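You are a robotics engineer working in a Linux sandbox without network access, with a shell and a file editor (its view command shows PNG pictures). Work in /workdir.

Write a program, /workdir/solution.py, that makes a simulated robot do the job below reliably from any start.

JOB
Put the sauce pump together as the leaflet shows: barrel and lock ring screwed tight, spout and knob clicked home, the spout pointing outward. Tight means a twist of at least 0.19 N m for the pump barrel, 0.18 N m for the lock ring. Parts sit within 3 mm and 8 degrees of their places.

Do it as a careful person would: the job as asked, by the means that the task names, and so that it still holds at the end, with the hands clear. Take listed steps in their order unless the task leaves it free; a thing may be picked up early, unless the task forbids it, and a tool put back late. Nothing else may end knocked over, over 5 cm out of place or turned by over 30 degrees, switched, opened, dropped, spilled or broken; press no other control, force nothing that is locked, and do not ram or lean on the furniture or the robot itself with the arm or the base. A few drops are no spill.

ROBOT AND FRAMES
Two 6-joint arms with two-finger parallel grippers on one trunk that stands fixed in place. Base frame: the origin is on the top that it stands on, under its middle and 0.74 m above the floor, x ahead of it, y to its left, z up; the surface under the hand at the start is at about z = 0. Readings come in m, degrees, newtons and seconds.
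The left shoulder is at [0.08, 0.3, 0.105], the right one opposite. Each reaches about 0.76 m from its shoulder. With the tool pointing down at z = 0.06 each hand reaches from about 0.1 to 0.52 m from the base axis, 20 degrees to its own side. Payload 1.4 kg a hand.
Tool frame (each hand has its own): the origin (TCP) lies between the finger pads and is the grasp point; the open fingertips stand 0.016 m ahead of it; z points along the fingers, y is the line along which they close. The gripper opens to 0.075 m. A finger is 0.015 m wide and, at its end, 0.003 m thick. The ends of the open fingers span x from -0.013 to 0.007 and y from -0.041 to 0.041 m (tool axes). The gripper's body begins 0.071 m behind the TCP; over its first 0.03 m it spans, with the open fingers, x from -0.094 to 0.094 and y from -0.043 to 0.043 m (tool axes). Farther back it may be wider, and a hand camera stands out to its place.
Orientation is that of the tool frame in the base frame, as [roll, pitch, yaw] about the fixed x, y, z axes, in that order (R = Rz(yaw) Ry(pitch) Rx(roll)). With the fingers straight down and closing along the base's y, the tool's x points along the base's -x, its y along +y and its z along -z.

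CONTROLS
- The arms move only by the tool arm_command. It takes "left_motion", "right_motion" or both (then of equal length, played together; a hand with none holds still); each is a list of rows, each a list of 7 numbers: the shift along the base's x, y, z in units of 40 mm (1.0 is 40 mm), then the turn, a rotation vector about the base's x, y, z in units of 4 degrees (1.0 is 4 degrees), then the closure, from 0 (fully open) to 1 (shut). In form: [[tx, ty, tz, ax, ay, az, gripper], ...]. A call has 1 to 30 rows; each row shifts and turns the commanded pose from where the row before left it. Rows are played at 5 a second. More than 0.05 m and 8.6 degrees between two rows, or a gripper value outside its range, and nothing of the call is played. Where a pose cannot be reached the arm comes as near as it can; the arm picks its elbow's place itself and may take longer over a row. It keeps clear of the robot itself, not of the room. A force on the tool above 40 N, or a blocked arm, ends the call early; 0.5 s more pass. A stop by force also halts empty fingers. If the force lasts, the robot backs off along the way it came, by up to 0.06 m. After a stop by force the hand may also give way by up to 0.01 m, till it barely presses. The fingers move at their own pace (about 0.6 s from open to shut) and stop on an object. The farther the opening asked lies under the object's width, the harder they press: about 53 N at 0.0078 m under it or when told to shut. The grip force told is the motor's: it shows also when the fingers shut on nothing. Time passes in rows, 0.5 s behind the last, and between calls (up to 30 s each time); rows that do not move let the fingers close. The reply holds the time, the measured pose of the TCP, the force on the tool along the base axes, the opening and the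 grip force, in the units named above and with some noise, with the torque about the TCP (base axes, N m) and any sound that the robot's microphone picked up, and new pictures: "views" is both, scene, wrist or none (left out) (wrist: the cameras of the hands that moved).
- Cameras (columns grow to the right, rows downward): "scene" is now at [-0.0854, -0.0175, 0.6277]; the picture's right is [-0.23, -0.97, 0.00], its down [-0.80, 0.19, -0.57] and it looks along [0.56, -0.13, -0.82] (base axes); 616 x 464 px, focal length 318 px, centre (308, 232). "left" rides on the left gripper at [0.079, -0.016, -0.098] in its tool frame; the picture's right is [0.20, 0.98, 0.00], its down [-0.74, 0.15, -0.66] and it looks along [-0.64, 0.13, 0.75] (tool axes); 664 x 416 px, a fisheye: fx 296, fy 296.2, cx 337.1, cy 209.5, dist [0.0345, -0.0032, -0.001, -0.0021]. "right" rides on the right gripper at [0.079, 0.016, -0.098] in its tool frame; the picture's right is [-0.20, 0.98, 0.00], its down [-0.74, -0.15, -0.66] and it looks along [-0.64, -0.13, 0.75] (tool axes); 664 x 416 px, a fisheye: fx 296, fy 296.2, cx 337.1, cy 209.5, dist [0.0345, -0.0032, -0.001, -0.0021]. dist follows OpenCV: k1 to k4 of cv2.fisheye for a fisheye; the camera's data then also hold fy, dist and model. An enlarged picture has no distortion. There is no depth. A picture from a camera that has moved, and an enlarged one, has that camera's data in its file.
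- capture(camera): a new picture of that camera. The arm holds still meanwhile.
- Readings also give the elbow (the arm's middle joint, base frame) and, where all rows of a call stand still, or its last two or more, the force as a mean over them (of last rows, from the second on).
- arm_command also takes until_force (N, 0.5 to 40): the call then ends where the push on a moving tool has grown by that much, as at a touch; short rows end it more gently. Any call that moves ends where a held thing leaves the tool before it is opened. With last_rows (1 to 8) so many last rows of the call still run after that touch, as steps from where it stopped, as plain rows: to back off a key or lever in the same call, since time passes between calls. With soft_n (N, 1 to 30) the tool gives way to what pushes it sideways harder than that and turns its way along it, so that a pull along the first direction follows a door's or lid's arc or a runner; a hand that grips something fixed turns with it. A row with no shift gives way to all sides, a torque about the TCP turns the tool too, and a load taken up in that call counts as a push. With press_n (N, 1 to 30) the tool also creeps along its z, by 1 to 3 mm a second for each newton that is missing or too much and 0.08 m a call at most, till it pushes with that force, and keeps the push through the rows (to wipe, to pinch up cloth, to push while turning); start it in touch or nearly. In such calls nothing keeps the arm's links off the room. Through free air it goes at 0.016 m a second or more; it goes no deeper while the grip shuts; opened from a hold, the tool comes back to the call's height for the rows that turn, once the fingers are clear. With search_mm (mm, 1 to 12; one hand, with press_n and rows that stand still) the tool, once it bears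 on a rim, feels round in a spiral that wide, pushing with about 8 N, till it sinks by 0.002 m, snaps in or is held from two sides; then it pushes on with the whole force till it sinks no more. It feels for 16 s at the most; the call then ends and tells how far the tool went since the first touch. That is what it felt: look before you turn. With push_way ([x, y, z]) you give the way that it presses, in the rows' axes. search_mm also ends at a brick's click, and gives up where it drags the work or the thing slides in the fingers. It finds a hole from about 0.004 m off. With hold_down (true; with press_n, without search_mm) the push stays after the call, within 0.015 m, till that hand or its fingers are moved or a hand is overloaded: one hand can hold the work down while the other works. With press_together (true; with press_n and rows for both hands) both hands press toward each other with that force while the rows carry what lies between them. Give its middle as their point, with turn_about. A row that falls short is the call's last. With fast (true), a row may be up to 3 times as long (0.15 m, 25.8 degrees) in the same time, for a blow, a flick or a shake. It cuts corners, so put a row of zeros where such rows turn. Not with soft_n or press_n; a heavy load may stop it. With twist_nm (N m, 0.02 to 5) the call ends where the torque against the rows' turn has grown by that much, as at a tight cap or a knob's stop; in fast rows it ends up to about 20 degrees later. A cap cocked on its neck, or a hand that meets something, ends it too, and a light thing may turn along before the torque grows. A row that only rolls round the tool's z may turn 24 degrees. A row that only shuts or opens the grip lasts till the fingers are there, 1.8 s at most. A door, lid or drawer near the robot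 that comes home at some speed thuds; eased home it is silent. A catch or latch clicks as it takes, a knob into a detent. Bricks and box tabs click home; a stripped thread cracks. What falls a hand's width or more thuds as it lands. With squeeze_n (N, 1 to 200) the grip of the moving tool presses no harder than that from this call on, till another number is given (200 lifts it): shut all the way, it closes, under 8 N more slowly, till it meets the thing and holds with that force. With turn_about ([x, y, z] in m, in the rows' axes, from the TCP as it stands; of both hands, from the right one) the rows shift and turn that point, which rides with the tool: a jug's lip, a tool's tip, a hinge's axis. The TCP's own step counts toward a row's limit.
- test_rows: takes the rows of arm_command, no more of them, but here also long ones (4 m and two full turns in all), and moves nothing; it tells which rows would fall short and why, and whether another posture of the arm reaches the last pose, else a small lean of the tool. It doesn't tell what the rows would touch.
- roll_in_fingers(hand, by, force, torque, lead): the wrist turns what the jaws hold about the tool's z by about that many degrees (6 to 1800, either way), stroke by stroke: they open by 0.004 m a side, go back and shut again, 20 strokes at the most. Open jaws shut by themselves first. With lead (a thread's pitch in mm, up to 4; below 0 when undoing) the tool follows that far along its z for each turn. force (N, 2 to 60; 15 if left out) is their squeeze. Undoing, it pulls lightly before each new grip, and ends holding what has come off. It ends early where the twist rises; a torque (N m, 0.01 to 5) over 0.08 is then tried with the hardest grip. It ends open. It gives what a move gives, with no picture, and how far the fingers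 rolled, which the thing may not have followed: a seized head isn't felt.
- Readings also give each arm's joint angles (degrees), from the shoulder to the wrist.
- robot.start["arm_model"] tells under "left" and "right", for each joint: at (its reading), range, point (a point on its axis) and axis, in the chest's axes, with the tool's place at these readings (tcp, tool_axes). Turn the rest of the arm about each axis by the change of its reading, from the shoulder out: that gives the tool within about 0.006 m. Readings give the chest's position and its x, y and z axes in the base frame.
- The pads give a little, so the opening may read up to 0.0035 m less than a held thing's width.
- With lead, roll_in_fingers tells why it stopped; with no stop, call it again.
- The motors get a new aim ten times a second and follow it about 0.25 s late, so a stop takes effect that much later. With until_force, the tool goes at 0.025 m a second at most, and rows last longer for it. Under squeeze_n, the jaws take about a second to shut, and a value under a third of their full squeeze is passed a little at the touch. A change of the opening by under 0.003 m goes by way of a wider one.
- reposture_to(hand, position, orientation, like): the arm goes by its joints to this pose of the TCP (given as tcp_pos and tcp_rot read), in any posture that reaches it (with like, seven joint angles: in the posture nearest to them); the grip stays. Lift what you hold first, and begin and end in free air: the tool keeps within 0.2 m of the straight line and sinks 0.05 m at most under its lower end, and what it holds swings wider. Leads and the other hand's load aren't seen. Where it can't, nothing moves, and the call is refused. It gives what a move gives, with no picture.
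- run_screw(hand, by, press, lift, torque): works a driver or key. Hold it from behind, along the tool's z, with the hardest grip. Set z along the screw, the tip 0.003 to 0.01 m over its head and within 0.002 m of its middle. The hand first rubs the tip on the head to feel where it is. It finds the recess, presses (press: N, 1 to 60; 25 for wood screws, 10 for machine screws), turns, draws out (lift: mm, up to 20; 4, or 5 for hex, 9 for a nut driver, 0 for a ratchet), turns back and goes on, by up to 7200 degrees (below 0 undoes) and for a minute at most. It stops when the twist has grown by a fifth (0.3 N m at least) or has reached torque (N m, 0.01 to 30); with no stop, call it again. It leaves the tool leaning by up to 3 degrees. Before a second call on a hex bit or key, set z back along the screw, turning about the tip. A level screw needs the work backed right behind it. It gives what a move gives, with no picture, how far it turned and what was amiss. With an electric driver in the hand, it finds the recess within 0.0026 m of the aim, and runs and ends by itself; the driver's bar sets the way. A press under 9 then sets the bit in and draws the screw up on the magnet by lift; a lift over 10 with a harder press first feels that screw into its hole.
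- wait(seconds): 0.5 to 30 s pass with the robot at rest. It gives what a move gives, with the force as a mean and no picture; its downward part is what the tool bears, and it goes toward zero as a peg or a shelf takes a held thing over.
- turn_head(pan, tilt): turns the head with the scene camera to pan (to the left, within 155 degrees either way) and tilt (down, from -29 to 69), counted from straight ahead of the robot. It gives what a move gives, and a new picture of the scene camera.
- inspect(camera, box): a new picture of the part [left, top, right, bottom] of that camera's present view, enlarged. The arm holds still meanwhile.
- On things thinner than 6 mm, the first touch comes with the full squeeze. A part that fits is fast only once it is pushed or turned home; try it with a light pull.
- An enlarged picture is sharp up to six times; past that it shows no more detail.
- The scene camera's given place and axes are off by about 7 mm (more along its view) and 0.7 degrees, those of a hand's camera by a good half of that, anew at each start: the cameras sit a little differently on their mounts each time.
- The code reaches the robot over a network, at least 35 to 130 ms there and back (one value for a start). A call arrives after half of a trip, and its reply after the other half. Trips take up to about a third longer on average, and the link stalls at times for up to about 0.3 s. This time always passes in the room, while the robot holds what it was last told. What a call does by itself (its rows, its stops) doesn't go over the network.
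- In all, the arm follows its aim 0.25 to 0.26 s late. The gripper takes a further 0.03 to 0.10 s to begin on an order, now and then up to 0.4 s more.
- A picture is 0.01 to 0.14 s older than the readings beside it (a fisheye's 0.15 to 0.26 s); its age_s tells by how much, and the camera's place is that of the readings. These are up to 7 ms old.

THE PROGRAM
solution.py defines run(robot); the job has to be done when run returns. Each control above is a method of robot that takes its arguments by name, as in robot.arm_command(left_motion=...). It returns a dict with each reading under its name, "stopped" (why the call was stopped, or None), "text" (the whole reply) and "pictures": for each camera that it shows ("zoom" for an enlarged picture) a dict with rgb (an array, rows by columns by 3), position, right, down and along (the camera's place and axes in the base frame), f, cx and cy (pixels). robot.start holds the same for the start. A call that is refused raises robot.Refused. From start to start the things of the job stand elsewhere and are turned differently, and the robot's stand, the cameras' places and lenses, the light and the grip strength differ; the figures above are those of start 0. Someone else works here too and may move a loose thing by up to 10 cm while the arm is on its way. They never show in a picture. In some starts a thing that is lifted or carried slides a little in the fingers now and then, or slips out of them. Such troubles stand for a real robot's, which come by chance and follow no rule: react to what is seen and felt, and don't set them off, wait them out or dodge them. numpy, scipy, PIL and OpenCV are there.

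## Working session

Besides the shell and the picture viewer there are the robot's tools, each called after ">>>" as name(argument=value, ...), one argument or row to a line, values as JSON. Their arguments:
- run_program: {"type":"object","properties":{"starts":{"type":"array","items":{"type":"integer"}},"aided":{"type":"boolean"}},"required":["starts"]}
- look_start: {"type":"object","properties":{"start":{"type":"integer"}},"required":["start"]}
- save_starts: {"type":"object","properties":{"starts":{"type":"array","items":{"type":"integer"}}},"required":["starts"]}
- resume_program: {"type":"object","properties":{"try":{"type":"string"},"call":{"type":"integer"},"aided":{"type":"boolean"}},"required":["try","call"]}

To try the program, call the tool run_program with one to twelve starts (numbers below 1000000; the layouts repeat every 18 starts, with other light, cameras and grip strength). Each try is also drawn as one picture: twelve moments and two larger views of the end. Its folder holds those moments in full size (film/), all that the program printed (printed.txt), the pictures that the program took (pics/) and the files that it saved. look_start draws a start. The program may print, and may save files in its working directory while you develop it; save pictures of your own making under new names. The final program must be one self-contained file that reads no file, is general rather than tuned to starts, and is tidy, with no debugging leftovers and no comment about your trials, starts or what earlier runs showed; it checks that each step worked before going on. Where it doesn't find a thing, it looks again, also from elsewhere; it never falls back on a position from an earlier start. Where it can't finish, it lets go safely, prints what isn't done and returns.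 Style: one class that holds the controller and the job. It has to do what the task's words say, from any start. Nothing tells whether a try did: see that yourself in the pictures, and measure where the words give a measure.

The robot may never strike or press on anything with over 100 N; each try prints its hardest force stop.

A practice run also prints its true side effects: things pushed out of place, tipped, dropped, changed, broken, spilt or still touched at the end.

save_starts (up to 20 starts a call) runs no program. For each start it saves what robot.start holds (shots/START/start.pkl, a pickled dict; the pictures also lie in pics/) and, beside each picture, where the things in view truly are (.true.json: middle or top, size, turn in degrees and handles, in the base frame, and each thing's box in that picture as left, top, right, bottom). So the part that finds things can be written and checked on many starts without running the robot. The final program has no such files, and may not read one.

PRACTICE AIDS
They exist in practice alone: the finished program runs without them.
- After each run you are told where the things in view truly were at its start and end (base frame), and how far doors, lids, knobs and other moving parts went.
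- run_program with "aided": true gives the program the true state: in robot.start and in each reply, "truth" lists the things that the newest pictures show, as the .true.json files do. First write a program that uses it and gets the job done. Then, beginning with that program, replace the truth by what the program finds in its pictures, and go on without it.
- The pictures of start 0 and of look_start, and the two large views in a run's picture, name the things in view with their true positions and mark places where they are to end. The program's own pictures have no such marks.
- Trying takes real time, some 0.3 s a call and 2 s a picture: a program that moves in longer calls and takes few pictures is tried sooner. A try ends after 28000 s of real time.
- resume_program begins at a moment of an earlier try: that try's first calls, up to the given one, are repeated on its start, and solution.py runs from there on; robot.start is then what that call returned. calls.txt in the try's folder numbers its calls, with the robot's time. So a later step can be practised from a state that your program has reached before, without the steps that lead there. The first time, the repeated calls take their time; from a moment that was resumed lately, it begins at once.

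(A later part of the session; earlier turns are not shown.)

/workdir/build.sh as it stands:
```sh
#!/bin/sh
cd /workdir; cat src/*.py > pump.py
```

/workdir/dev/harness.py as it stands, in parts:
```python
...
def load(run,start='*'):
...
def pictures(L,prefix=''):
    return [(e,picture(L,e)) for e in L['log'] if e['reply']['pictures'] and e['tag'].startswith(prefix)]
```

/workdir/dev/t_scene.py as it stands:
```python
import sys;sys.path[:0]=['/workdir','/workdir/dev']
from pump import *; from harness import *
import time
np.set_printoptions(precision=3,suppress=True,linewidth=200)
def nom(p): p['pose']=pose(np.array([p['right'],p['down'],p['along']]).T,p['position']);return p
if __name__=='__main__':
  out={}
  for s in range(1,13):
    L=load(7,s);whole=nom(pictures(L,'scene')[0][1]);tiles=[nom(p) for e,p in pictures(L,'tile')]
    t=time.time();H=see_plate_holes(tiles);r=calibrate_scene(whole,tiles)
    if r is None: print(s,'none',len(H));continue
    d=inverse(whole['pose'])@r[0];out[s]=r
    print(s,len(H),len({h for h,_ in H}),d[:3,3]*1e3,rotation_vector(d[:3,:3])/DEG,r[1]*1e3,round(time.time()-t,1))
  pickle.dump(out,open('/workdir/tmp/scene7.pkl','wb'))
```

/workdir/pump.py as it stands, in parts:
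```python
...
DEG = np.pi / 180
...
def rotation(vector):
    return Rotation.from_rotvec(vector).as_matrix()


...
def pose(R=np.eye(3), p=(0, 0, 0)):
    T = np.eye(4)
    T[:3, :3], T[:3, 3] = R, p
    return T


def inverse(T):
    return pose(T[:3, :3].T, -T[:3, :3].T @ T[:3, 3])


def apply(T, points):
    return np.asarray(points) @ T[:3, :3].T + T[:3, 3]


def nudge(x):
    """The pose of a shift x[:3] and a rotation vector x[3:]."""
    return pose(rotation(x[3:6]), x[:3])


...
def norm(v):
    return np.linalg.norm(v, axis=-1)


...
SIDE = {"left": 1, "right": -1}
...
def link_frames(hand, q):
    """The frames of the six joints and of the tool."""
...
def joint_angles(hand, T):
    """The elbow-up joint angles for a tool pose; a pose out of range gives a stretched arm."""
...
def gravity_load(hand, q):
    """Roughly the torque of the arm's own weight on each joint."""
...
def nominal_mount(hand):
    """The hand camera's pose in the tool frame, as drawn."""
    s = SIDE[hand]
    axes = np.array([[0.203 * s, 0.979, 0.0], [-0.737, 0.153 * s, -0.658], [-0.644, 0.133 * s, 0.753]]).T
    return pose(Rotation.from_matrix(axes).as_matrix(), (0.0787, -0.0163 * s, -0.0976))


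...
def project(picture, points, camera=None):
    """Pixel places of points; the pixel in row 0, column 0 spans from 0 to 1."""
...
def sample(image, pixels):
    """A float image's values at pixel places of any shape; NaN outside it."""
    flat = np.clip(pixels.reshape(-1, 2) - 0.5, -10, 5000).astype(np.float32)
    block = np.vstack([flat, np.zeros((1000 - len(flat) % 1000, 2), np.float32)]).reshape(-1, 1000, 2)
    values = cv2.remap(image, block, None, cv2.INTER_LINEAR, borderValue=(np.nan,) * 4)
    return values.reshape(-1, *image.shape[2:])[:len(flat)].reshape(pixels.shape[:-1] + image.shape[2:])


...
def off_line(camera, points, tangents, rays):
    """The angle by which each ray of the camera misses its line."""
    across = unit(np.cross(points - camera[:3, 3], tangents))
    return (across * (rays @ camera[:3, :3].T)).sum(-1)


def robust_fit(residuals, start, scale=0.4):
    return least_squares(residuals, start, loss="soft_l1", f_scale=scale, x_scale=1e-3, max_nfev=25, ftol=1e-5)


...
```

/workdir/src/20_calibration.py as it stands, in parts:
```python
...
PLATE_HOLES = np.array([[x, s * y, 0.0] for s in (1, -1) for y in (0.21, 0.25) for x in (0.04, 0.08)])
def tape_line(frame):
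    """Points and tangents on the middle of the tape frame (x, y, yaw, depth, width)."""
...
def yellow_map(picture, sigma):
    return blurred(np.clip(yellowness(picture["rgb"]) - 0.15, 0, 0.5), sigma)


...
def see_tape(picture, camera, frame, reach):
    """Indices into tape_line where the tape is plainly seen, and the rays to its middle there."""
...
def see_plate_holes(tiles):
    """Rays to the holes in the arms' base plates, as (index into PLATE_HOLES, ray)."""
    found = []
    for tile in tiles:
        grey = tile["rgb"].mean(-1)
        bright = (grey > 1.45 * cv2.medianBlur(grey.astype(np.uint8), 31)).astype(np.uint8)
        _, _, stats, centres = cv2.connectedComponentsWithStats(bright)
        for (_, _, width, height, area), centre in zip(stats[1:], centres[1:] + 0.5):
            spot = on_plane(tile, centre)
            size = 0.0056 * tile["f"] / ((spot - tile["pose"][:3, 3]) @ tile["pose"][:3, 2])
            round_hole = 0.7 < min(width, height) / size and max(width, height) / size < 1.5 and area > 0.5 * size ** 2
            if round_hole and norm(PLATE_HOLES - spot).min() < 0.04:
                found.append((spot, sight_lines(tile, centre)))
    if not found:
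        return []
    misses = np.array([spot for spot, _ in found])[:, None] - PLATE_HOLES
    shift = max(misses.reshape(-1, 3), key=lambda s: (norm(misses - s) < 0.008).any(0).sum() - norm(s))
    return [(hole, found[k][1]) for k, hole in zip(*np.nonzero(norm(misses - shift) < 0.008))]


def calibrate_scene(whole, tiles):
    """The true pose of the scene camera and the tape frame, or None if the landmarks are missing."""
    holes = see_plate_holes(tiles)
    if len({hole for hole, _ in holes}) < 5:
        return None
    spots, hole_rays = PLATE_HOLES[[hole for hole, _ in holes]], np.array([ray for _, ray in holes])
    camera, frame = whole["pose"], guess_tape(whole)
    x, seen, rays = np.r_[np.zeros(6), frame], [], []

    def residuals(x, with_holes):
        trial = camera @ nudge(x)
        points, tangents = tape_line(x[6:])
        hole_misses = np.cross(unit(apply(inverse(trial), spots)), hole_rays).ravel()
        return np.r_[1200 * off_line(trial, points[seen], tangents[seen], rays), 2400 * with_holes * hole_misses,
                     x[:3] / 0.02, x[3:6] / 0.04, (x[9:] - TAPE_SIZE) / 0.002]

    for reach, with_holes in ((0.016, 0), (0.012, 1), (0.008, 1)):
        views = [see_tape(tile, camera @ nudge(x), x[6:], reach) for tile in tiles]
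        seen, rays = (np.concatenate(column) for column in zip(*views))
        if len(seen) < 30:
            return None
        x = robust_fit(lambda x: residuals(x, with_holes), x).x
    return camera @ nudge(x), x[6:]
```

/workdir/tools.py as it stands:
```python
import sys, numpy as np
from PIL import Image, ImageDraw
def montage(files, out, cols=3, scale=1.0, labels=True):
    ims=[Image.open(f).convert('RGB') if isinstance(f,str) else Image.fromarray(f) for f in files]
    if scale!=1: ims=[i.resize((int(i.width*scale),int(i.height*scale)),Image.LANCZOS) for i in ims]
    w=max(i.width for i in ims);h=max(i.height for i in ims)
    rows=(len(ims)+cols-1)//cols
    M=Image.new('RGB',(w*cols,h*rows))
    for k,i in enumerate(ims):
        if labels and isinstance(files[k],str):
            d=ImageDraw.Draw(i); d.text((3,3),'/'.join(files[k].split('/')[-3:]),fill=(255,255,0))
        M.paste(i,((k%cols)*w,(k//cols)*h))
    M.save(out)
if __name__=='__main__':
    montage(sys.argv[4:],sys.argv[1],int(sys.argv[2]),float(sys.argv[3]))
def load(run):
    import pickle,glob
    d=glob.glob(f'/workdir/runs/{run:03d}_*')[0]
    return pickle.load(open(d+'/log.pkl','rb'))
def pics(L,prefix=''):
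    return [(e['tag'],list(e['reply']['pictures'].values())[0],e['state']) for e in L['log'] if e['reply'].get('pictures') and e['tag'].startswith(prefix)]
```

View /workdir/tmp/a.png

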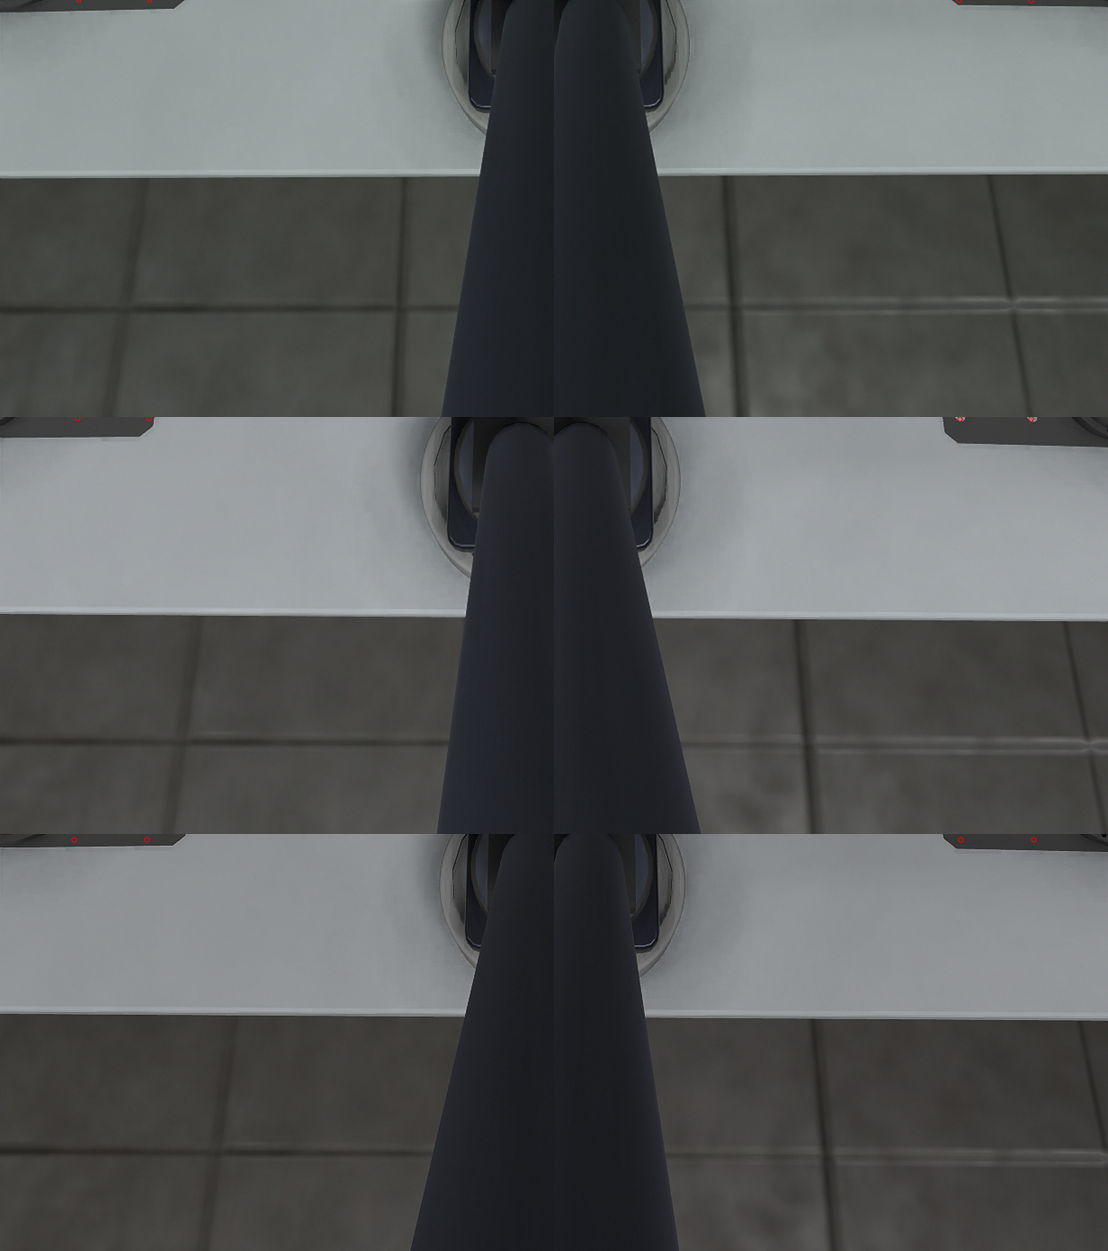

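```bash
cd /workdir && python3 - <<'E'
s=open('src/20_calibration.py').read()
old=s[s.index("    if not found:\n        return []"):s.index("def calibrate_scene")]
new='''    matches = []
    for first in (0, 4) if found else ():
        misses = np.array([spot for spot, _ in found])[:, None] - PLATE_HOLES[first:first + 4]
        shift = max(misses.reshape(-1, 3), key=lambda s: (norm(misses - s) < 0.005).any(0).sum() - 60 * norm(s))
        fits = norm(misses - shift) < 0.005
        if fits.any(0).sum() >= 3:
            matches += [(first + hole, found[k][1]) for k, hole in zip(*np.nonzero(fits))]
    return matches


'''
s=s.replace(old,new)
open('src/20_calibration.py','w').write(s)
E
./build.sh; python3 dev/t_scene.py
```

```text
1 8 8 [-1.924  2.473 -9.644] [-0.346 -0.04  -0.036] [349.838 159.86   -0.106 267.914 567.794] 0.6
2 10 8 [10.226  2.99   5.392] [-0.118 -0.46  -0.731] [349.869 -40.028  -0.004 267.927 567.87 ] 0.6
3 12 8 [1.84  0.295 4.14 ] [ 0.383 -0.032  0.391] [349.716  59.933   0.213 267.823 567.667] 0.5
4 12 8 [-2.367 -2.796  4.064] [ 0.015  0.141 -0.548] [299.896   9.909  -0.187 267.941 567.767] 0.5
5 8 8 [ -1.045  -0.93  -15.568] [-0.556 -0.281  0.536] [349.861  59.944   0.069 267.925 567.831] 0.6
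6 8 8 [-0.661  5.144 -0.859] [ 0.012  0.069 -0.258] [349.712 -39.982   0.088 267.786 567.736] 0.5
7 10 8 [ 1.514  0.033 -4.252] [0.026 0.232 0.112] [349.791 -90.03   -0.106 267.906 567.685] 0.6
8 8 8 [-5.004  3.372 10.013] [-0.29   0.52  -0.611] [349.943 -39.972   0.002 268.001 567.877] 0.5
9 12 8 [ 0.131 -6.452  4.072] [-0.126  0.264  0.142] [299.841 -89.989  -0.056 267.954 567.777] 0.6
10 8 8 [-1.217 -0.273  1.334] [-0.469 -0.22  -0.17 ] [299.825   9.961  -0.11  267.877 567.791] 0.6
11 8 8 [  3.775   4.105 -22.183] [ 0.022 -0.823 -0.   ] [349.752 -39.969  -0.079 267.856 567.733] 0.6
12 8 8 [-2.343  7.828 -0.042] [-0.346  0.117  0.432] [349.858  60.033   0.079 268.035 567.815] 0.6
```

```bash
cd /workdir && cat dev/study2.py dev/study4.py; cat dev/base.py | sed -n 1,200p | grep -n "def " 
```

```text
import sys;sys.path[:0]=['/workdir','/workdir/dev']
from tools import *; from base import *
from scipy.optimize import least_squares
def sample(img,uv):
    sh=uv.shape[:-1];u=(uv.reshape(-1,2)-0.5).astype(np.float32);n=len(u);pad=(-n)%1000
    u=np.vstack([u,np.zeros((pad,2),np.float32)]).reshape(-1,1000,2)
    o=cv2.remap(img,u[...,0],u[...,1],cv2.INTER_LINEAR,borderMode=cv2.BORDER_CONSTANT,borderValue=np.nan)
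    return o.reshape(-1,*img.shape[2:])[:n].reshape(*sh,*img.shape[2:])
def yellow(rgb):
    g=rgb.astype(np.float32);return (np.minimum(g[...,0],g[...,1]*1.25)-g[...,2])/(g.sum(-1)/3+15)
def delta(x): return pose(vr(x[3:6]),x[:3])
def rect_pts(r,n=(40,20),half=0.006):
    cx,cy,yaw,L,W=r;P=[];D=[];N=[]
    for s in(-1,1):
        t=np.linspace(-1,1,n[0])*(L/2-0.015);P.append(np.c_[np.full(n[0],s*W/2),t]);D.append(np.tile([0,1.],(n[0],1)))
        t=np.linspace(-1,1,n[1])*(W/2-0.015);P.append(np.c_[t,np.full(n[1],s*L/2)]);D.append(np.tile([1.,0],(n[1],1)))
    P=np.vstack(P);D=np.vstack(D);R=rz(yaw)
    return np.c_[P,np.zeros(len(P))]@R.T+[cx,cy,0],np.c_[D,np.zeros(len(P))]@R.T
def tape_obs(p,T,r,reach=0.012):
    """tape centre-line points measured in picture p"""
    P,D=rect_pts(r);N=np.cross(D,[0,0,1]);s=np.arange(-0.008-reach,0.008+reach,0.0004)
    X=P[:,None]+s[None,:,None]*N[:,None];uv=proj(p,X,T);Y=sample(yellow(p['rgb']),uv);G=sample(p['rgb'].astype(np.float32).mean(-1),uv)
    front=((P-T[:3,3])@T[:3,2])>0.03;idx=[];Q=[];NN=[];Wd=[]
    for i in np.nonzero(front&np.isfinite(Y).all(1))[0]:
        y=Y[i];hi=np.percentile(y,85);lo=np.percentile(y,15)
        if hi-lo<0.4 or G[i].min()<0.55*np.median(G[i]):continue
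        m=y>(hi+lo)/2;e=np.nonzero(m[1:]!=m[:-1])[0]
        if len(e)!=2 or m[0]:continue
        f=e+((hi+lo)/2-y[e])/(y[e+1]-y[e]);ss=s[0]+f*0.0004
        if not 0.009<ss[1]-ss[0]<0.015:continue
        c=P[i]+ss.mean()*N[i];q=proj(p,c,T);t=proj(p,c+D[i]*1e-3,T)-q;t/=np.linalg.norm(t)
        idx.append(i);Q.append(q);NN.append([-t[1],t[0]]);Wd.append(ss[1]-ss[0])
    return np.array(idx,int),np.array(Q).reshape(-1,2),np.array(NN).reshape(-1,2),np.array(Wd)
def line_res(p,T,P,D,Q):
    d=rays(p,Q)@T[:3,:3].T;n=np.cross(P-T[:3,3],D);n/=np.linalg.norm(n,axis=1,keepdims=True)
    return (n*d).sum(1)
HOLES=np.array([[x,s*y,0.0] for s in(1,-1) for y in(0.21,0.25) for x in(0.04,0.08)])
def scene_cal(tiles,r0):
    obs=[]
    for p in tiles:
        g=p['rgb'].mean(-1);n,lab,st,ce=cv2.connectedComponentsWithStats((g>100).astype(np.uint8))
        for k in range(1,n):
            if 20<st[k,4]<400:
                X=onplane(p,ce[k]+0.5);d=np.linalg.norm(HOLES-X,axis=1)
                if d.min()<0.019: obs.append((p,d.argmin(),ce[k]+0.5))
    x=np.r_[np.zeros(6),r0];T0=camT(tiles[0])
    for it in range(3):
        T=T0@delta(x);tp=[(p,*tape_obs(p,T,x[6:])) for p in tiles]
        def res(x):
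            T=T0@delta(x);P,D=rect_pts(x[6:])
            return np.concatenate([(proj(p,HOLES[i],T)-q)*2 for p,i,q in obs]+[line_res(p,T,P[i],D[i],Q)*p['f'] for p,i,Q,_,_ in tp if len(i)])
        o=least_squares(res,x,loss='soft_l1',f_scale=0.3,x_scale=1e-3);x=o.x
    print(len(obs),'holes',o.fun[:2*len(obs)].std()/2,'tape',len(o.fun),o.fun[2*len(obs):].std(),'w',np.concatenate([t[4] for t in tp]).mean(),x[:3]*1000,np.degrees(x[3:6]),x[6:])
    return delta(x),x[6:]
def hand_fit(p,Tt,r):
    Y=cv2.GaussianBlur(np.clip(yellow(p['rgb'])-0.15,0,0.5),(0,0),3);P,D=rect_pts(r);C=inv(Tt)@camT(p)
    g=np.radians(np.arange(-7.5,7.6,1.5));W=np.array(np.meshgrid(g,g,g)).reshape(3,-1).T
    loc=(P-Tt[:3,3])@Tt[:3,:3];X=np.einsum('kji,nj->kni',vr(W),loc)
    sc=np.nan_to_num(sample(Y,proj(p,X,C))).sum(1)-20*(W**2).sum(1);x=np.r_[0,0,0,W[sc.argmax()]]
    for it in range(5):
        i,Q,_,_=tape_obs(p,Tt@delta(x)@C,r,0.014 if it<3 else 0.006)
        if len(i)<10: return None
        res=lambda x:np.r_[line_res(p,Tt@delta(x)@C,P[i],D[i],Q)*296,x[:3]/0.03,x[3:]/0.3]
        o=least_squares(res,x,loss='soft_l1',f_scale=0.3,x_scale=1e-3);x=o.x
    cov=np.linalg.inv(o.jac.T@o.jac)*0.25**2
    return x,np.sqrt(np.diag(cov)),o.fun[:-6].std(),i,Q
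if __name__=='__main__':
    L=load(4);tiles=[p for t,p,s in pics(L,'tile')]
    E,r=scene_cal(tiles,[0.359,-0.026,0,0.57,0.268])
    out=[]
    for t,p,s in pics(L,'cal'):
        h='left' if np.linalg.norm(np.array(s['left_tcp_pos'])-p['position'])<0.135 else 'right'
        Tt=pose(Rot.from_euler('xyz',s[h+'_tcp_rot'],degrees=True).as_matrix(),s[h+'_tcp_pos'])
        f=hand_fit(p,Tt,r)
        if f is None: continue
        x,sd,e,i,Q=f;out.append((h,Tt,p,x,sd,i,Q,s))
        with np.printoptions(precision=1,floatmode='fixed'): print(h[0],np.degrees(ik(h,Tt)).round(),x[:3]*1000,np.degrees(x[3:]),'sd',(sd[:3].max()*1000).round(1),np.degrees(sd[3:].max()).round(2),len(i),round(e,2))
    pickle.dump((E,r,out),open('tmp/cal4.pkl','wb'))
import sys;sys.path[:0]=['/workdir','/workdir/dev']
from study2 import *
E,r,out=pickle.load(open('tmp/cal4.pkl','rb'))
P,D=rect_pts(r)
AX=[2,1,1,1,0,2]
def grav(h,a):
    T,F=fk(h,a,True);pts=[(1,(F[1][:3,3]+F[2][:3,3])/2,1.2),(2,(F[2][:3,3]+F[3][:3,3])/2,1.0),(3,F[4][:3,3],0.45),(5,(F[5]@[0.01,0,0.07,1])[:3],1.0)]
    return np.array([sum(np.cross(c-F[j][:3,3],[0,0,-9.8*m])@F[j][:3,AX[j]] for k,c,m in pts if k>=j) for j in range(6)])
for h in SIDE:
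    O=[o for o in out if o[0]==h]
    Cs=[inv(o[1])@camT(o[2]) for o in O];C0=pose(Rot.from_matrix([c[:3,:3] for c in Cs]).mean().as_matrix(),np.mean([c[:3,3] for c in Cs],0))
    def J(s):
        q=s[h+'_joint angles'];k=-SIDE[h];return np.radians([k*q[0],q[1],q[3],q[4],k*(q[5]-90),k*q[6]])
    src={'tcp':[ik(h,o[1]) for o in O],'cam':[ik(h,camT(o[2])@inv(C0)) for o in O],'joints':[J(o[7]) for o in O]}
    for k in ('tcp','cam'):
        d=np.array([(inv(fk(h,a))@fk(h,b)) for a,b in zip(src['joints'],src[k])]);print(k,'vs joints',d[:,:3,3].mean(0)*1e3,d[:,:3,3].std(0)*1e3,np.degrees(rv(d[:,:3,:3])).std(0))
    for sn,A in src.items():
      G=[grav(h,a) for a in A];dirs=[np.sign(A[k]-A[k-1]) for k in range(len(A))]
      for name,use in [('base',range(24)),('+play',range(30)),('all',range(36))]:
        use=list(use)
        def cam(z,k):
            x=np.zeros(36);x[use]=z
            return delta(x[18:24])@fk(h,A[k]+x[:6]+x[12:18]*G[k]+x[24:30]*dirs[k]+x[30:36]*(A[k]-np.mean(A,0)))@C0@delta(x[6:12])
        sd=np.r_[[0.05]*6,[0.005]*3,[0.01]*3,[0.01]*6,[0.015]*3,[0.02]*3,[0.01]*6,[0.02]*6][use]
        res=lambda z:np.concatenate([line_res(o[2],cam(z,k),P[o[5]],D[o[5]],o[6])*296 for k,o in enumerate(O)]+[z/sd*0.6])
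        o=least_squares(res,np.zeros(len(use)),loss='soft_l1',f_scale=0.5,x_scale=1e-3);x=np.zeros(36);x[use]=o.x
        with np.printoptions(precision=2): print(h,sn,name,'rms',o.fun[:-len(use)].std().round(2),*(['off',np.degrees(x[:6]),'cam',x[6:9]*1e3,np.degrees(x[9:12]),'\n      sag',np.degrees(x[12:18]),'base',x[18:21]*1e3,np.degrees(x[21:24]),'play',np.degrees(x[24:30])] if name=='+play' and sn=='joints' else []))
L=load(6);Z=pics(L,'G')[4:]
for (t,p,s),w,sg in zip(Z,(.0751,.0751,.0198,.0198),(-1,1,-1,1)):
    Tt=pose(Rot.from_euler('xyz',s['right_tcp_rot'],degrees=True).as_matrix(),s['right_tcp_pos']);C=inv(Tt)@camT(p)
    m=(p['rgb'].mean(-1)<85)&(np.ptp(p['rgb'],axis=-1)<15);n,lab=cv2.connectedComponents(m.astype(np.uint8));m=lab==lab[450,380 if sg>0 else 270]
    c=max(cv2.findContours(m.astype(np.uint8),cv2.RETR_EXTERNAL,cv2.CHAIN_APPROX_NONE)[0],key=len);c=cv2.approxPolyDP(c,1.5,True)[:,0]+0.5
    d=rays(p,c)@C[:3,:3].T;o=C[:3,3]
    A=o+d*((0.007-o[0])/d[:,0])[:,None];B=o+d*((sg*w/2-o[1])/d[:,1])[:,None]
    print(w,sg,'front(y,z)',[(round((a[1]*sg-w/2)*1e3,1),round(a[2]*1e3,1)) for a in A.tolist()]);print('    pad(x,z)',[(round(b[0]*1e3,1),round(b[2]*1e3,1)) for b in B.tolist()])
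5:def rx(a): c,s=np.cos(a),np.sin(a); return np.array([[1,0,0],[0,c,-s],[0,s,c]])
6:def ry(a): c,s=np.cos(a),np.sin(a); return np.array([[c,0,s],[0,1,0],[-s,0,c]])
7:def rz(a): c,s=np.cos(a),np.sin(a); return np.array([[c,-s,0],[s,c,0],[0,0,1]])
8:def pose(R,p):
10:def inv(T): return pose(T[:3,:3].T,-T[:3,:3].T@T[:3,3])
11:def rv(R): return Rot.from_matrix(R).as_rotvec()
12:def vr(v): return Rot.from_rotvec(v).as_matrix()
14:def tool(yaw,tilt=0): return rz(np.radians(yaw))@ry(-np.radians(tilt))@DOWN
16:def fk(hand,a,frames=False):
25:def ik(hand,T):
36:def margin(hand,T):
42:    def __init__(s,robot):
44:    def T(s,h): return pose(Rot.from_euler('xyz',s.last[h+'_tcp_rot'],degrees=True).as_matrix(),s.last[h+'_tcp_pos'])
45:    def call(s,name,tag='',**k):
50:    def save(s): pickle.dump(dict(start=s.r.start,log=s.log),open('log.pkl','wb'))
51:    def rows(s,h,path,step=0.035,turn=7.5):
58:    def go(s,h,*path,step=0.035,**k):
63:    def joints(s,h,T):
66:    def grip(s,h,w,**k):
68:    def cap(s,c,tag=''): return s.call('capture',tag,camera=c)['pictures'][c]
69:    def zoom(s,c,box,tag=''): return s.call('inspect',tag,camera=c,box=[int(round(b)) for b in box])['pictures']['zoom']
70:def camT(p): return pose(np.array([p['right'],p['down'],p['along']]).T,p['position'])
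71:def proj(p,X,T=None):
78:def rays(p,uv):
85:def onplane(p,uv,z=0,T=None):
```

```bash
cd /workdir && cat >> src/20_calibration.py <<'E'


# An arm's errors: its base (6), joint zeros (6), sag under load (6) and the camera's mount (6).
ERROR_SPREAD = np.repeat([0.012, 0.02, 0.04, 0.006, 0.004, 0.01], [3, 3, 6, 6, 3, 3])
Sighting = namedtuple("Sighting", "joints load points tangents rays")


def camera_pose(hand, errors, joints, load):
    """Where the hand camera truly is at these joint readings."""
    tool = link_frames(hand, joints + errors[6:12] + errors[12:18] * load)[-1]
    return nudge(errors[:6]) @ tool @ nominal_mount(hand) @ nudge(errors[18:])


def aim_at_tape(picture, camera, frame, doubt):
    """The camera pose, turned by about doubt at most, from which the tape is seen as in the picture."""
    points, tangents = tape_line(frame)
    pivot = np.array([0.0, 0.0, 0.12])
    turns = np.array(list(product(np.linspace(-2, 2, 13) * doubt, repeat=3)))
    seen = np.einsum("kji,nj->kni", rotation(turns), apply(inverse(camera), points) - pivot) + pivot
    score = np.nansum(sample(yellow_map(picture, 3), project(picture, seen, np.eye(4))), 1)
    turn = turns[np.argmax(score - 0.5 * (norm(turns) / doubt) ** 2)]
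    x = np.r_[pivot - rotation(turn) @ pivot, turn]
    for reach in (0.014, 0.014, 0.008):
        found, rays = see_tape(picture, camera @ nudge(x), frame, reach)
        if len(found) < 12:
            return None
        x = robust_fit(lambda x: np.r_[300 * off_line(camera @ nudge(x), points[found], tangents[found], rays),
                                       x[:3] / 0.02, x[3:] / 0.2], x).x
    return camera @ nudge(x)


def sight_tape(hand, picture, camera, frame):
    found, rays = see_tape(picture, camera, frame, 0.006)
    points, tangents = tape_line(frame)
    return Sighting(picture["joints"], gravity_load(hand, picture["joints"]), points[found], tangents[found], rays)


def fit_arm(hand, sightings, errors):
    """The arm's errors that explain the sightings, and how many pixels are left unexplained."""
    def residuals(x):
        misses = [300 * off_line(camera_pose(hand, x, s.joints, s.load), s.points, s.tangents, s.rays) for s in sightings]
        return np.concatenate(misses + [0.6 * x / ERROR_SPREAD])

    fit = robust_fit(residuals, errors, 0.5)
    return fit.x, np.median(np.abs(fit.fun))


def calibrate_arm(hand, pictures, frame):
    """The arm's errors from hand pictures of the tape frame, or None if these do not agree."""
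    errors, sightings = np.zeros(24), []

    def expected(picture):
        return camera_pose(hand, errors, picture["joints"], gravity_load(hand, picture["joints"]))

    for picture in pictures:
        camera = aim_at_tape(picture, expected(picture), frame, (4 if len(sightings) < 4 else 1.5) * DEG)
        if camera is not None:
            sightings.append(sight_tape(hand, picture, camera, frame))
            errors = fit_arm(hand, sightings, errors)[0] if len(sightings) in (4, 8) else errors
    if len(sightings) < 6:
        return None
    errors = fit_arm(hand, sightings, errors)[0]
    sightings = [sight_tape(hand, picture, expected(picture), frame) for picture in pictures]
    errors, left = fit_arm(hand, sightings, errors)
    return errors if left < 0.5 and sum(len(s.rays) > 15 for s in sightings) >= 6 else None
E
./build.sh; cat > dev/t_arm.py <<'E'
import sys;sys.path[:0]=['/workdir','/workdir/dev']
from t_scene import *
S=pickle.load(open('/workdir/tmp/scene7.pkl','rb'))
def read(st,h): return pose(Rotation.from_euler('xyz',st[h+'_tcp_rot'],degrees=True).as_matrix(),st[h+'_tcp_pos'])
def hp(L,h,tag):
    o=[]
    for e,p in pictures(L,tag):
        p['joints']=joint_angles(h,read(e['state'],h));p['width']=e['state'][h+'_width'];p['tag']=e['tag'];o.append(nom(p))
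    return o
if __name__=='__main__':
  out={}
  np.set_printoptions(precision=1,suppress=True,linewidth=200)
  for s in range(1,13):
    L=load(7,s)
    for h in SIDE:
        P=hp(L,h,'cal '+h);t=time.time();x=calibrate_arm(h,P,S[s][1])
        if x is None: print(s,h,'none');continue
        out[s,h]=x
        G=[sight_tape(h,p,camera_pose(h,x,p['joints'],gravity_load(h,p['joints'])),S[s][1]) for p in P]
        print(s,h[0],round(fit_arm(h,G,x)[1],2),min(len(g.rays) for g in G),'base',x[:3]*1e3,x[3:6]/DEG,'off',x[6:12]/DEG,'sag',x[12:18]/DEG*10,'cam',x[18:21]*1e3,x[21:]/DEG,round(time.time()-t,1))
  pickle.dump(out,open('/workdir/tmp/arm7.pkl','wb'))
E
python3 dev/t_arm.py
```

```text
1 l 0.2 34 base [ 13.7  -3.  -11.1] [ 0.4 -1.3 -0.2] off [0.8 0.7 0.7 2.2 1.  4.8] sag [-0.   0.3  0.2  0.2  8.9  6.1] cam [ 2.6  8.3 -4.7] [0.1 0.2 0.2] 2.6
1 r 0.16 44 base [-11.2  -0.1   1.1] [-0.1 -1.  -0.3] off [ 0.4 -0.2  0.3 -3.9  0.2  2.9] sag [-0.   0.5  0.9  3.3  8.2 -1. ] cam [-2.4 -8.3 -0.5] [0.1 0.  0.3] 2.6
2 l 0.14 43 base [-0.5 -1.9 -7.1] [ 0.2 -0.7  0. ] off [-0.  -0.1  0.3 -0.9 -0.   0.7] sag [ 0.   0.4  0.5 -0.3  1.4  0.6] cam [ 0.8  4.6 -1.4] [-0.2  0.1  0.1] 2.4
2 r 0.13 46 base [ 5.8  0.4 -3.9] [ 0.2 -1.1  0.3] off [0.2 0.3 0.1 0.9 1.6 1.6] sag [-0.   0.4  0.7  1.5  2.3 -0.9] cam [ 0.6  0.4 -1.8] [ 0. -0.  0.] 2.3
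3 l 0.19 30 base [ 1.8 -1.  -7.3] [ 0.1 -1.1 -0.1] off [ 0.1  0.6 -0.9  0.6 -0.2 -0.4] sag [-0.   0.4  0.5  0.8  0.7 -2. ] cam [-1.   4.5 -0.3] [ 0.2 -0.2 -0.1] 2.1
3 r 0.21 27 base [ 8.3 -3.9 -3.8] [-0.1 -1.1  0.2] off [-0.3 -0.3  0.8  1.1 -1.1  4.6] sag [-0.   0.7  0.3  3.6 13.4 -0.4] cam [ 3.3 -0.2 -8.2] [-0.  -0.1 -0.1] 2.9
4 l 0.19 39 base [-2.2 -4.2 -2.3] [-0.1 -0.6 -0. ] off [-0.4 -0.3 -0.9 -0.8 -2.4  0.3] sag [-0.   0.3  2.2  0.9  5.7  0.7] cam [2.8 1.4 2.3] [ 0.7 -0.2 -0.4] 2.5
4 r 0.2 44 base [ 17.5  -4.  -10. ] [-0.4 -1.3  0.3] off [-0.4 -0.2  0.1  3.  -0.4  3.6] sag [-0.   0.2  3.  -0.3 17.5 -0.6] cam [1.3 0.7 2.9] [0.2 0.  0.1] 2.8
5 l 0.21 31 base [13.7  0.9 -7.7] [ 0.1 -1.  -0.3] off [0.5 0.5 0.3 3.  1.  1.4] sag [ 0.   0.2  0.3  1.5 -0.2  3.3] cam [-1.8  1.2  4.3] [-0.5 -0.3 -0.1] 2.4
5 r 0.2 26 base [-6.2  1.4 -1.1] [-0.1 -1.1 -0.1] off [ 0.4 -0.1  2.2 -3.5  1.   1. ] sag [ 0.   0.4 -1.   3.1  3.  -1.9] cam [ 0.1  1.5 -5.5] [-0.1  0.1  0.2] 2.7
6 l 0.19 39 base [-1.8 -1.8 -5.2] [ 0.2 -1.   0. ] off [-0.2 -0.  -0.6 -0.8 -0.4  0.3] sag [ 0.   0.5  1.5  0.7  0.7 -0. ] cam [-0.4  3.4  3.7] [-0.1 -0.2 -0.1] 2.4
6 r 0.23 38 base [12.5 -2.7 -7.5] [-0.2 -1.4  0.3] off [-0.3  0.5 -0.4  1.7 -0.6  0.1] sag [-0.   0.1  3.3  0.1  5.9 13. ] cam [0.7 3.  0.9] [-0.1  0.6  0.4] 2.4
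7 l 0.19 33 base [ 8.3 -2.3 -8.5] [-0.1 -1.6 -0.4] off [-0.1  0.6  1.1  1.  -1.7 -0.1] sag [ 0.   0.6 -0.5 -0.1  3.8 -0.2] cam [ 4.   4.3 -8.4] [0.4 0.4 0.1] 2.5
7 r 0.2 39 base [ 7.4  0.4 -7.9] [-0.3 -0.6  0.3] off [-0.1 -0.2 -0.5  1.7  0.1  0.6] sag [-0.   0.4  1.2 -0.1  7.7 -0.1] cam [-1.1  0.4 -5.4] [-0.  -0.5 -0.2] 2.6
8 l 0.22 46 base [ 19.3  -4.1 -13.1] [ 0.4 -0.6 -0.6] off [-0.2 -0.4  0.8  4.9 -3.1  0.6] sag [-0.   0.4 -0.6  2.   8.3  2.4] cam [ 1.2  1.4 -8.9] [0.1 0.1 0.1] 2.6
8 r 0.2 33 base [-9.  -0.3 -0.4] [ 0.1 -1.4 -0.3] off [ 0.2  0.7  0.7 -3.9 -0.4  0.1] sag [ 0.   0.3  0.2  1.3 -3.9 -0.4] cam [-0.4  2.9  3.5] [-0.1 -0.1 -0. ] 2.6
9 l 0.24 39 base [-4.1 -5.  -4. ] [ 0.4 -1.1  0.1] off [-0.1 -0.4 -0.5 -2.3 -0.7  3.3] sag [0.  0.5 2.7 0.5 9.4 1.1] cam [ 2.8  1.  -1.7] [-0.1  0.1  0.1] 2.8
9 r 0.19 36 base [-2.2  3.5 -4.2] [ 0.1 -0.7 -0. ] off [ 0.2 -0.   0.8 -1.5  1.3 -0.4] sag [-0.   0.5 -0.2  0.7  6.5  1.4] cam [ 1.8  2.9 -0.9] [0.2 0.3 0.1] 2.3
10 l 0.2 40 base [  3.8  -2.4 -10.7] [ 0.2 -1.1 -0.1] off [ 0.3  0.3 -1.3  1.5  0.3  2.7] sag [-0.   0.4  1.4 -0.   3.1  0.8] cam [-2.2  4.2 -0.3] [ 0.2 -0.2  0.1] 2.8
10 r 0.27 39 base [ 1.9 -4.2 -1.1] [-0.2 -0.8 -0. ] off [-0.4 -0.4  1.4 -0.9 -1.9  2.2] sag [ 0.   0.6 -0.3  3.6  6.9  7.5] cam [-0.2 -1.4 -6.1] [-0.1  0.   0.1] 2.7
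11 l 0.21 49 base [ 3.7 -1.  -6.4] [ 0.1 -0.9 -0.2] off [ 0.  -0.   0.   0.5 -0.8 -0.7] sag [0.  0.3 0.9 0.6 4.  0.5] cam [-1.6  1.7 -7.4] [-0.2 -0.2 -0.2] 2.5
11 r 0.25 40 base [ 6.8 -4.1 -8.8] [-0.2 -1.9  0. ] off [-0.7  1.4  0.4 -0.7 -2.3  1.3] sag [-0.  -0.3  2.4 -3.5  2.  -0.3] cam [ 2.9  6.1 -5.7] [ 0.  -0.1 -0.1] 2.5
12 l 0.18 41 base [ 2.8 -0.6 -9.6] [ 0.2 -1.2 -0. ] off [ 0.4  0.5  0.  -0.2  1.6  2.8] sag [ 0.   0.2  0.8 -1.9  2.4  2.3] cam [-0.6  3.8  2.2] [-0.3 -0.1  0.1] 2.3
12 r 0.17 31 base [ 3.8  1.  -4.8] [ 0.  -0.5  0.2] off [ 0.1 -0.6  1.3 -0.1  1.   0.8] sag [ 0.   0.5  0.   0.5  6.2 -2.8] cam [ 2.7  1.6 -6.3] [ 0.  -0.  -0.1] 2.4
```

```bash
cd /workdir && rm -f tmp/a.png && python3 - <<'E'
import sys;sys.path[:0]=['/workdir','/workdir/dev']
from t_arm import *
from tools import montage
ims=[]
for s in (1,2,3):
    L=load(7,s)
    for h in SIDE:
        for p in hp(L,h,'tips '+h): ims.append(p['rgb'].astype(np.uint8));print(p['f'],p['cx'],p['cy'],p['width'],p['rgb'].shape)
montage(ims,'tmp/a.png',4,0.65)
E
```

```text
807.7 345.5 284.4 0.0752 (664, 664, 3)
807.7 338.7 284.6 0.0301 (664, 664, 3)
808.1 325.6 284.5 0.075 (664, 664, 3)
806.4 342.1 278.0 0.0301 (664, 664, 3)
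807.3 345.4 281.4 0.075 (664, 664, 3)
807.3 328.8 281.4 0.0298 (664, 664, 3)
807.3 325.6 281.4 0.0749 (664, 664, 3)
807.7 338.7 284.6 0.03 (664, 664, 3)
807.7 338.7 284.6 0.075 (664, 664, 3)
807.3 322.3 281.4 0.0301 (664, 664, 3)
808.1 322.3 284.5 0.0747 (664, 664, 3)
808.6 335.4 287.8 0.0304 (664, 664, 3)
```

View /workdir/tmp/a.png

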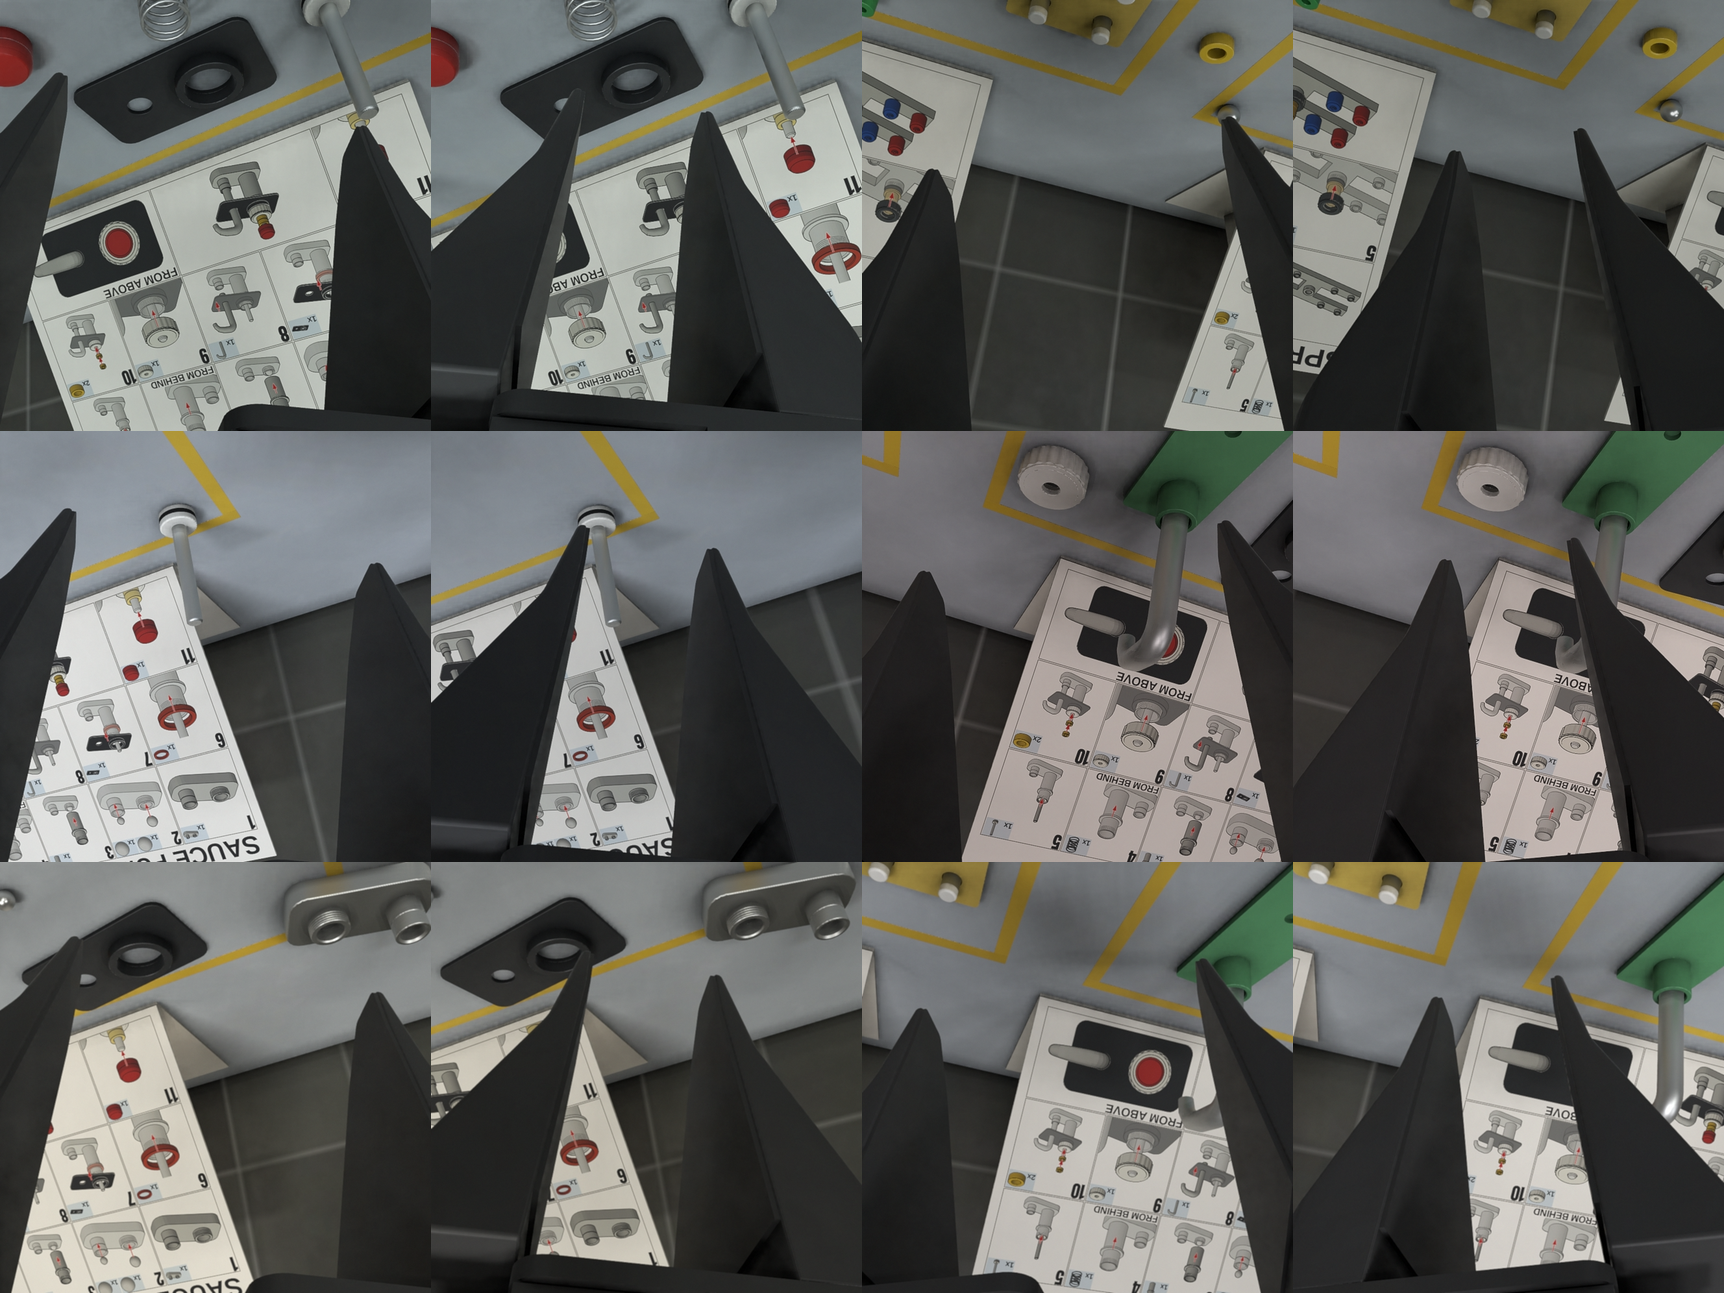

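```bash
cd /workdir
rm -f tmp/a.png && python3 - <<'E'
import sys;sys.path[:0]=['/workdir','/workdir/dev']
import tools
L=tools.load(5)
P=tools.pics(L,'H')
print([(i,t,round(p['f'])) for i,(t,p,s) in enumerate(P)])
tools.montage([p['rgb'] for t,p,s in P][:12],'tmp/a.png',4,0.68)
E
```

```text
[(0, 'H', 296), (1, 'H valve foot', 788), (2, 'H large ball', 2452), (3, 'H plunger', 1128), (4, 'H lid gasket', 2050), (5, 'H', 296), (6, 'H small ball', 1860), (7, 'H portion collar', 2477), (8, 'H portion collar', 1848), (9, 'H spout tube', 778), (10, 'H lock ring', 2477), (11, 'H small ball', 1860), (12, 'H', 296), (13, 'H portion collar', 1757), (14, 'H portion collar', 1830), (15, 'H plunger knob', 1090), (16, 'H', 296), (17, 'H return spring', 1110), (18, 'H', 296), (19, 'H spout tube', 612), (20, 'H', 296), (21, 'H valve foot', 334), (22, 'H pump lid', 1092), (23, 'H pump barrel', 814), (24, 'H', 296), (25, 'H valve foot', 594), (26, 'H', 296), (27, 'H lid gasket', 752), (28, 'H pump lid', 538)]
```

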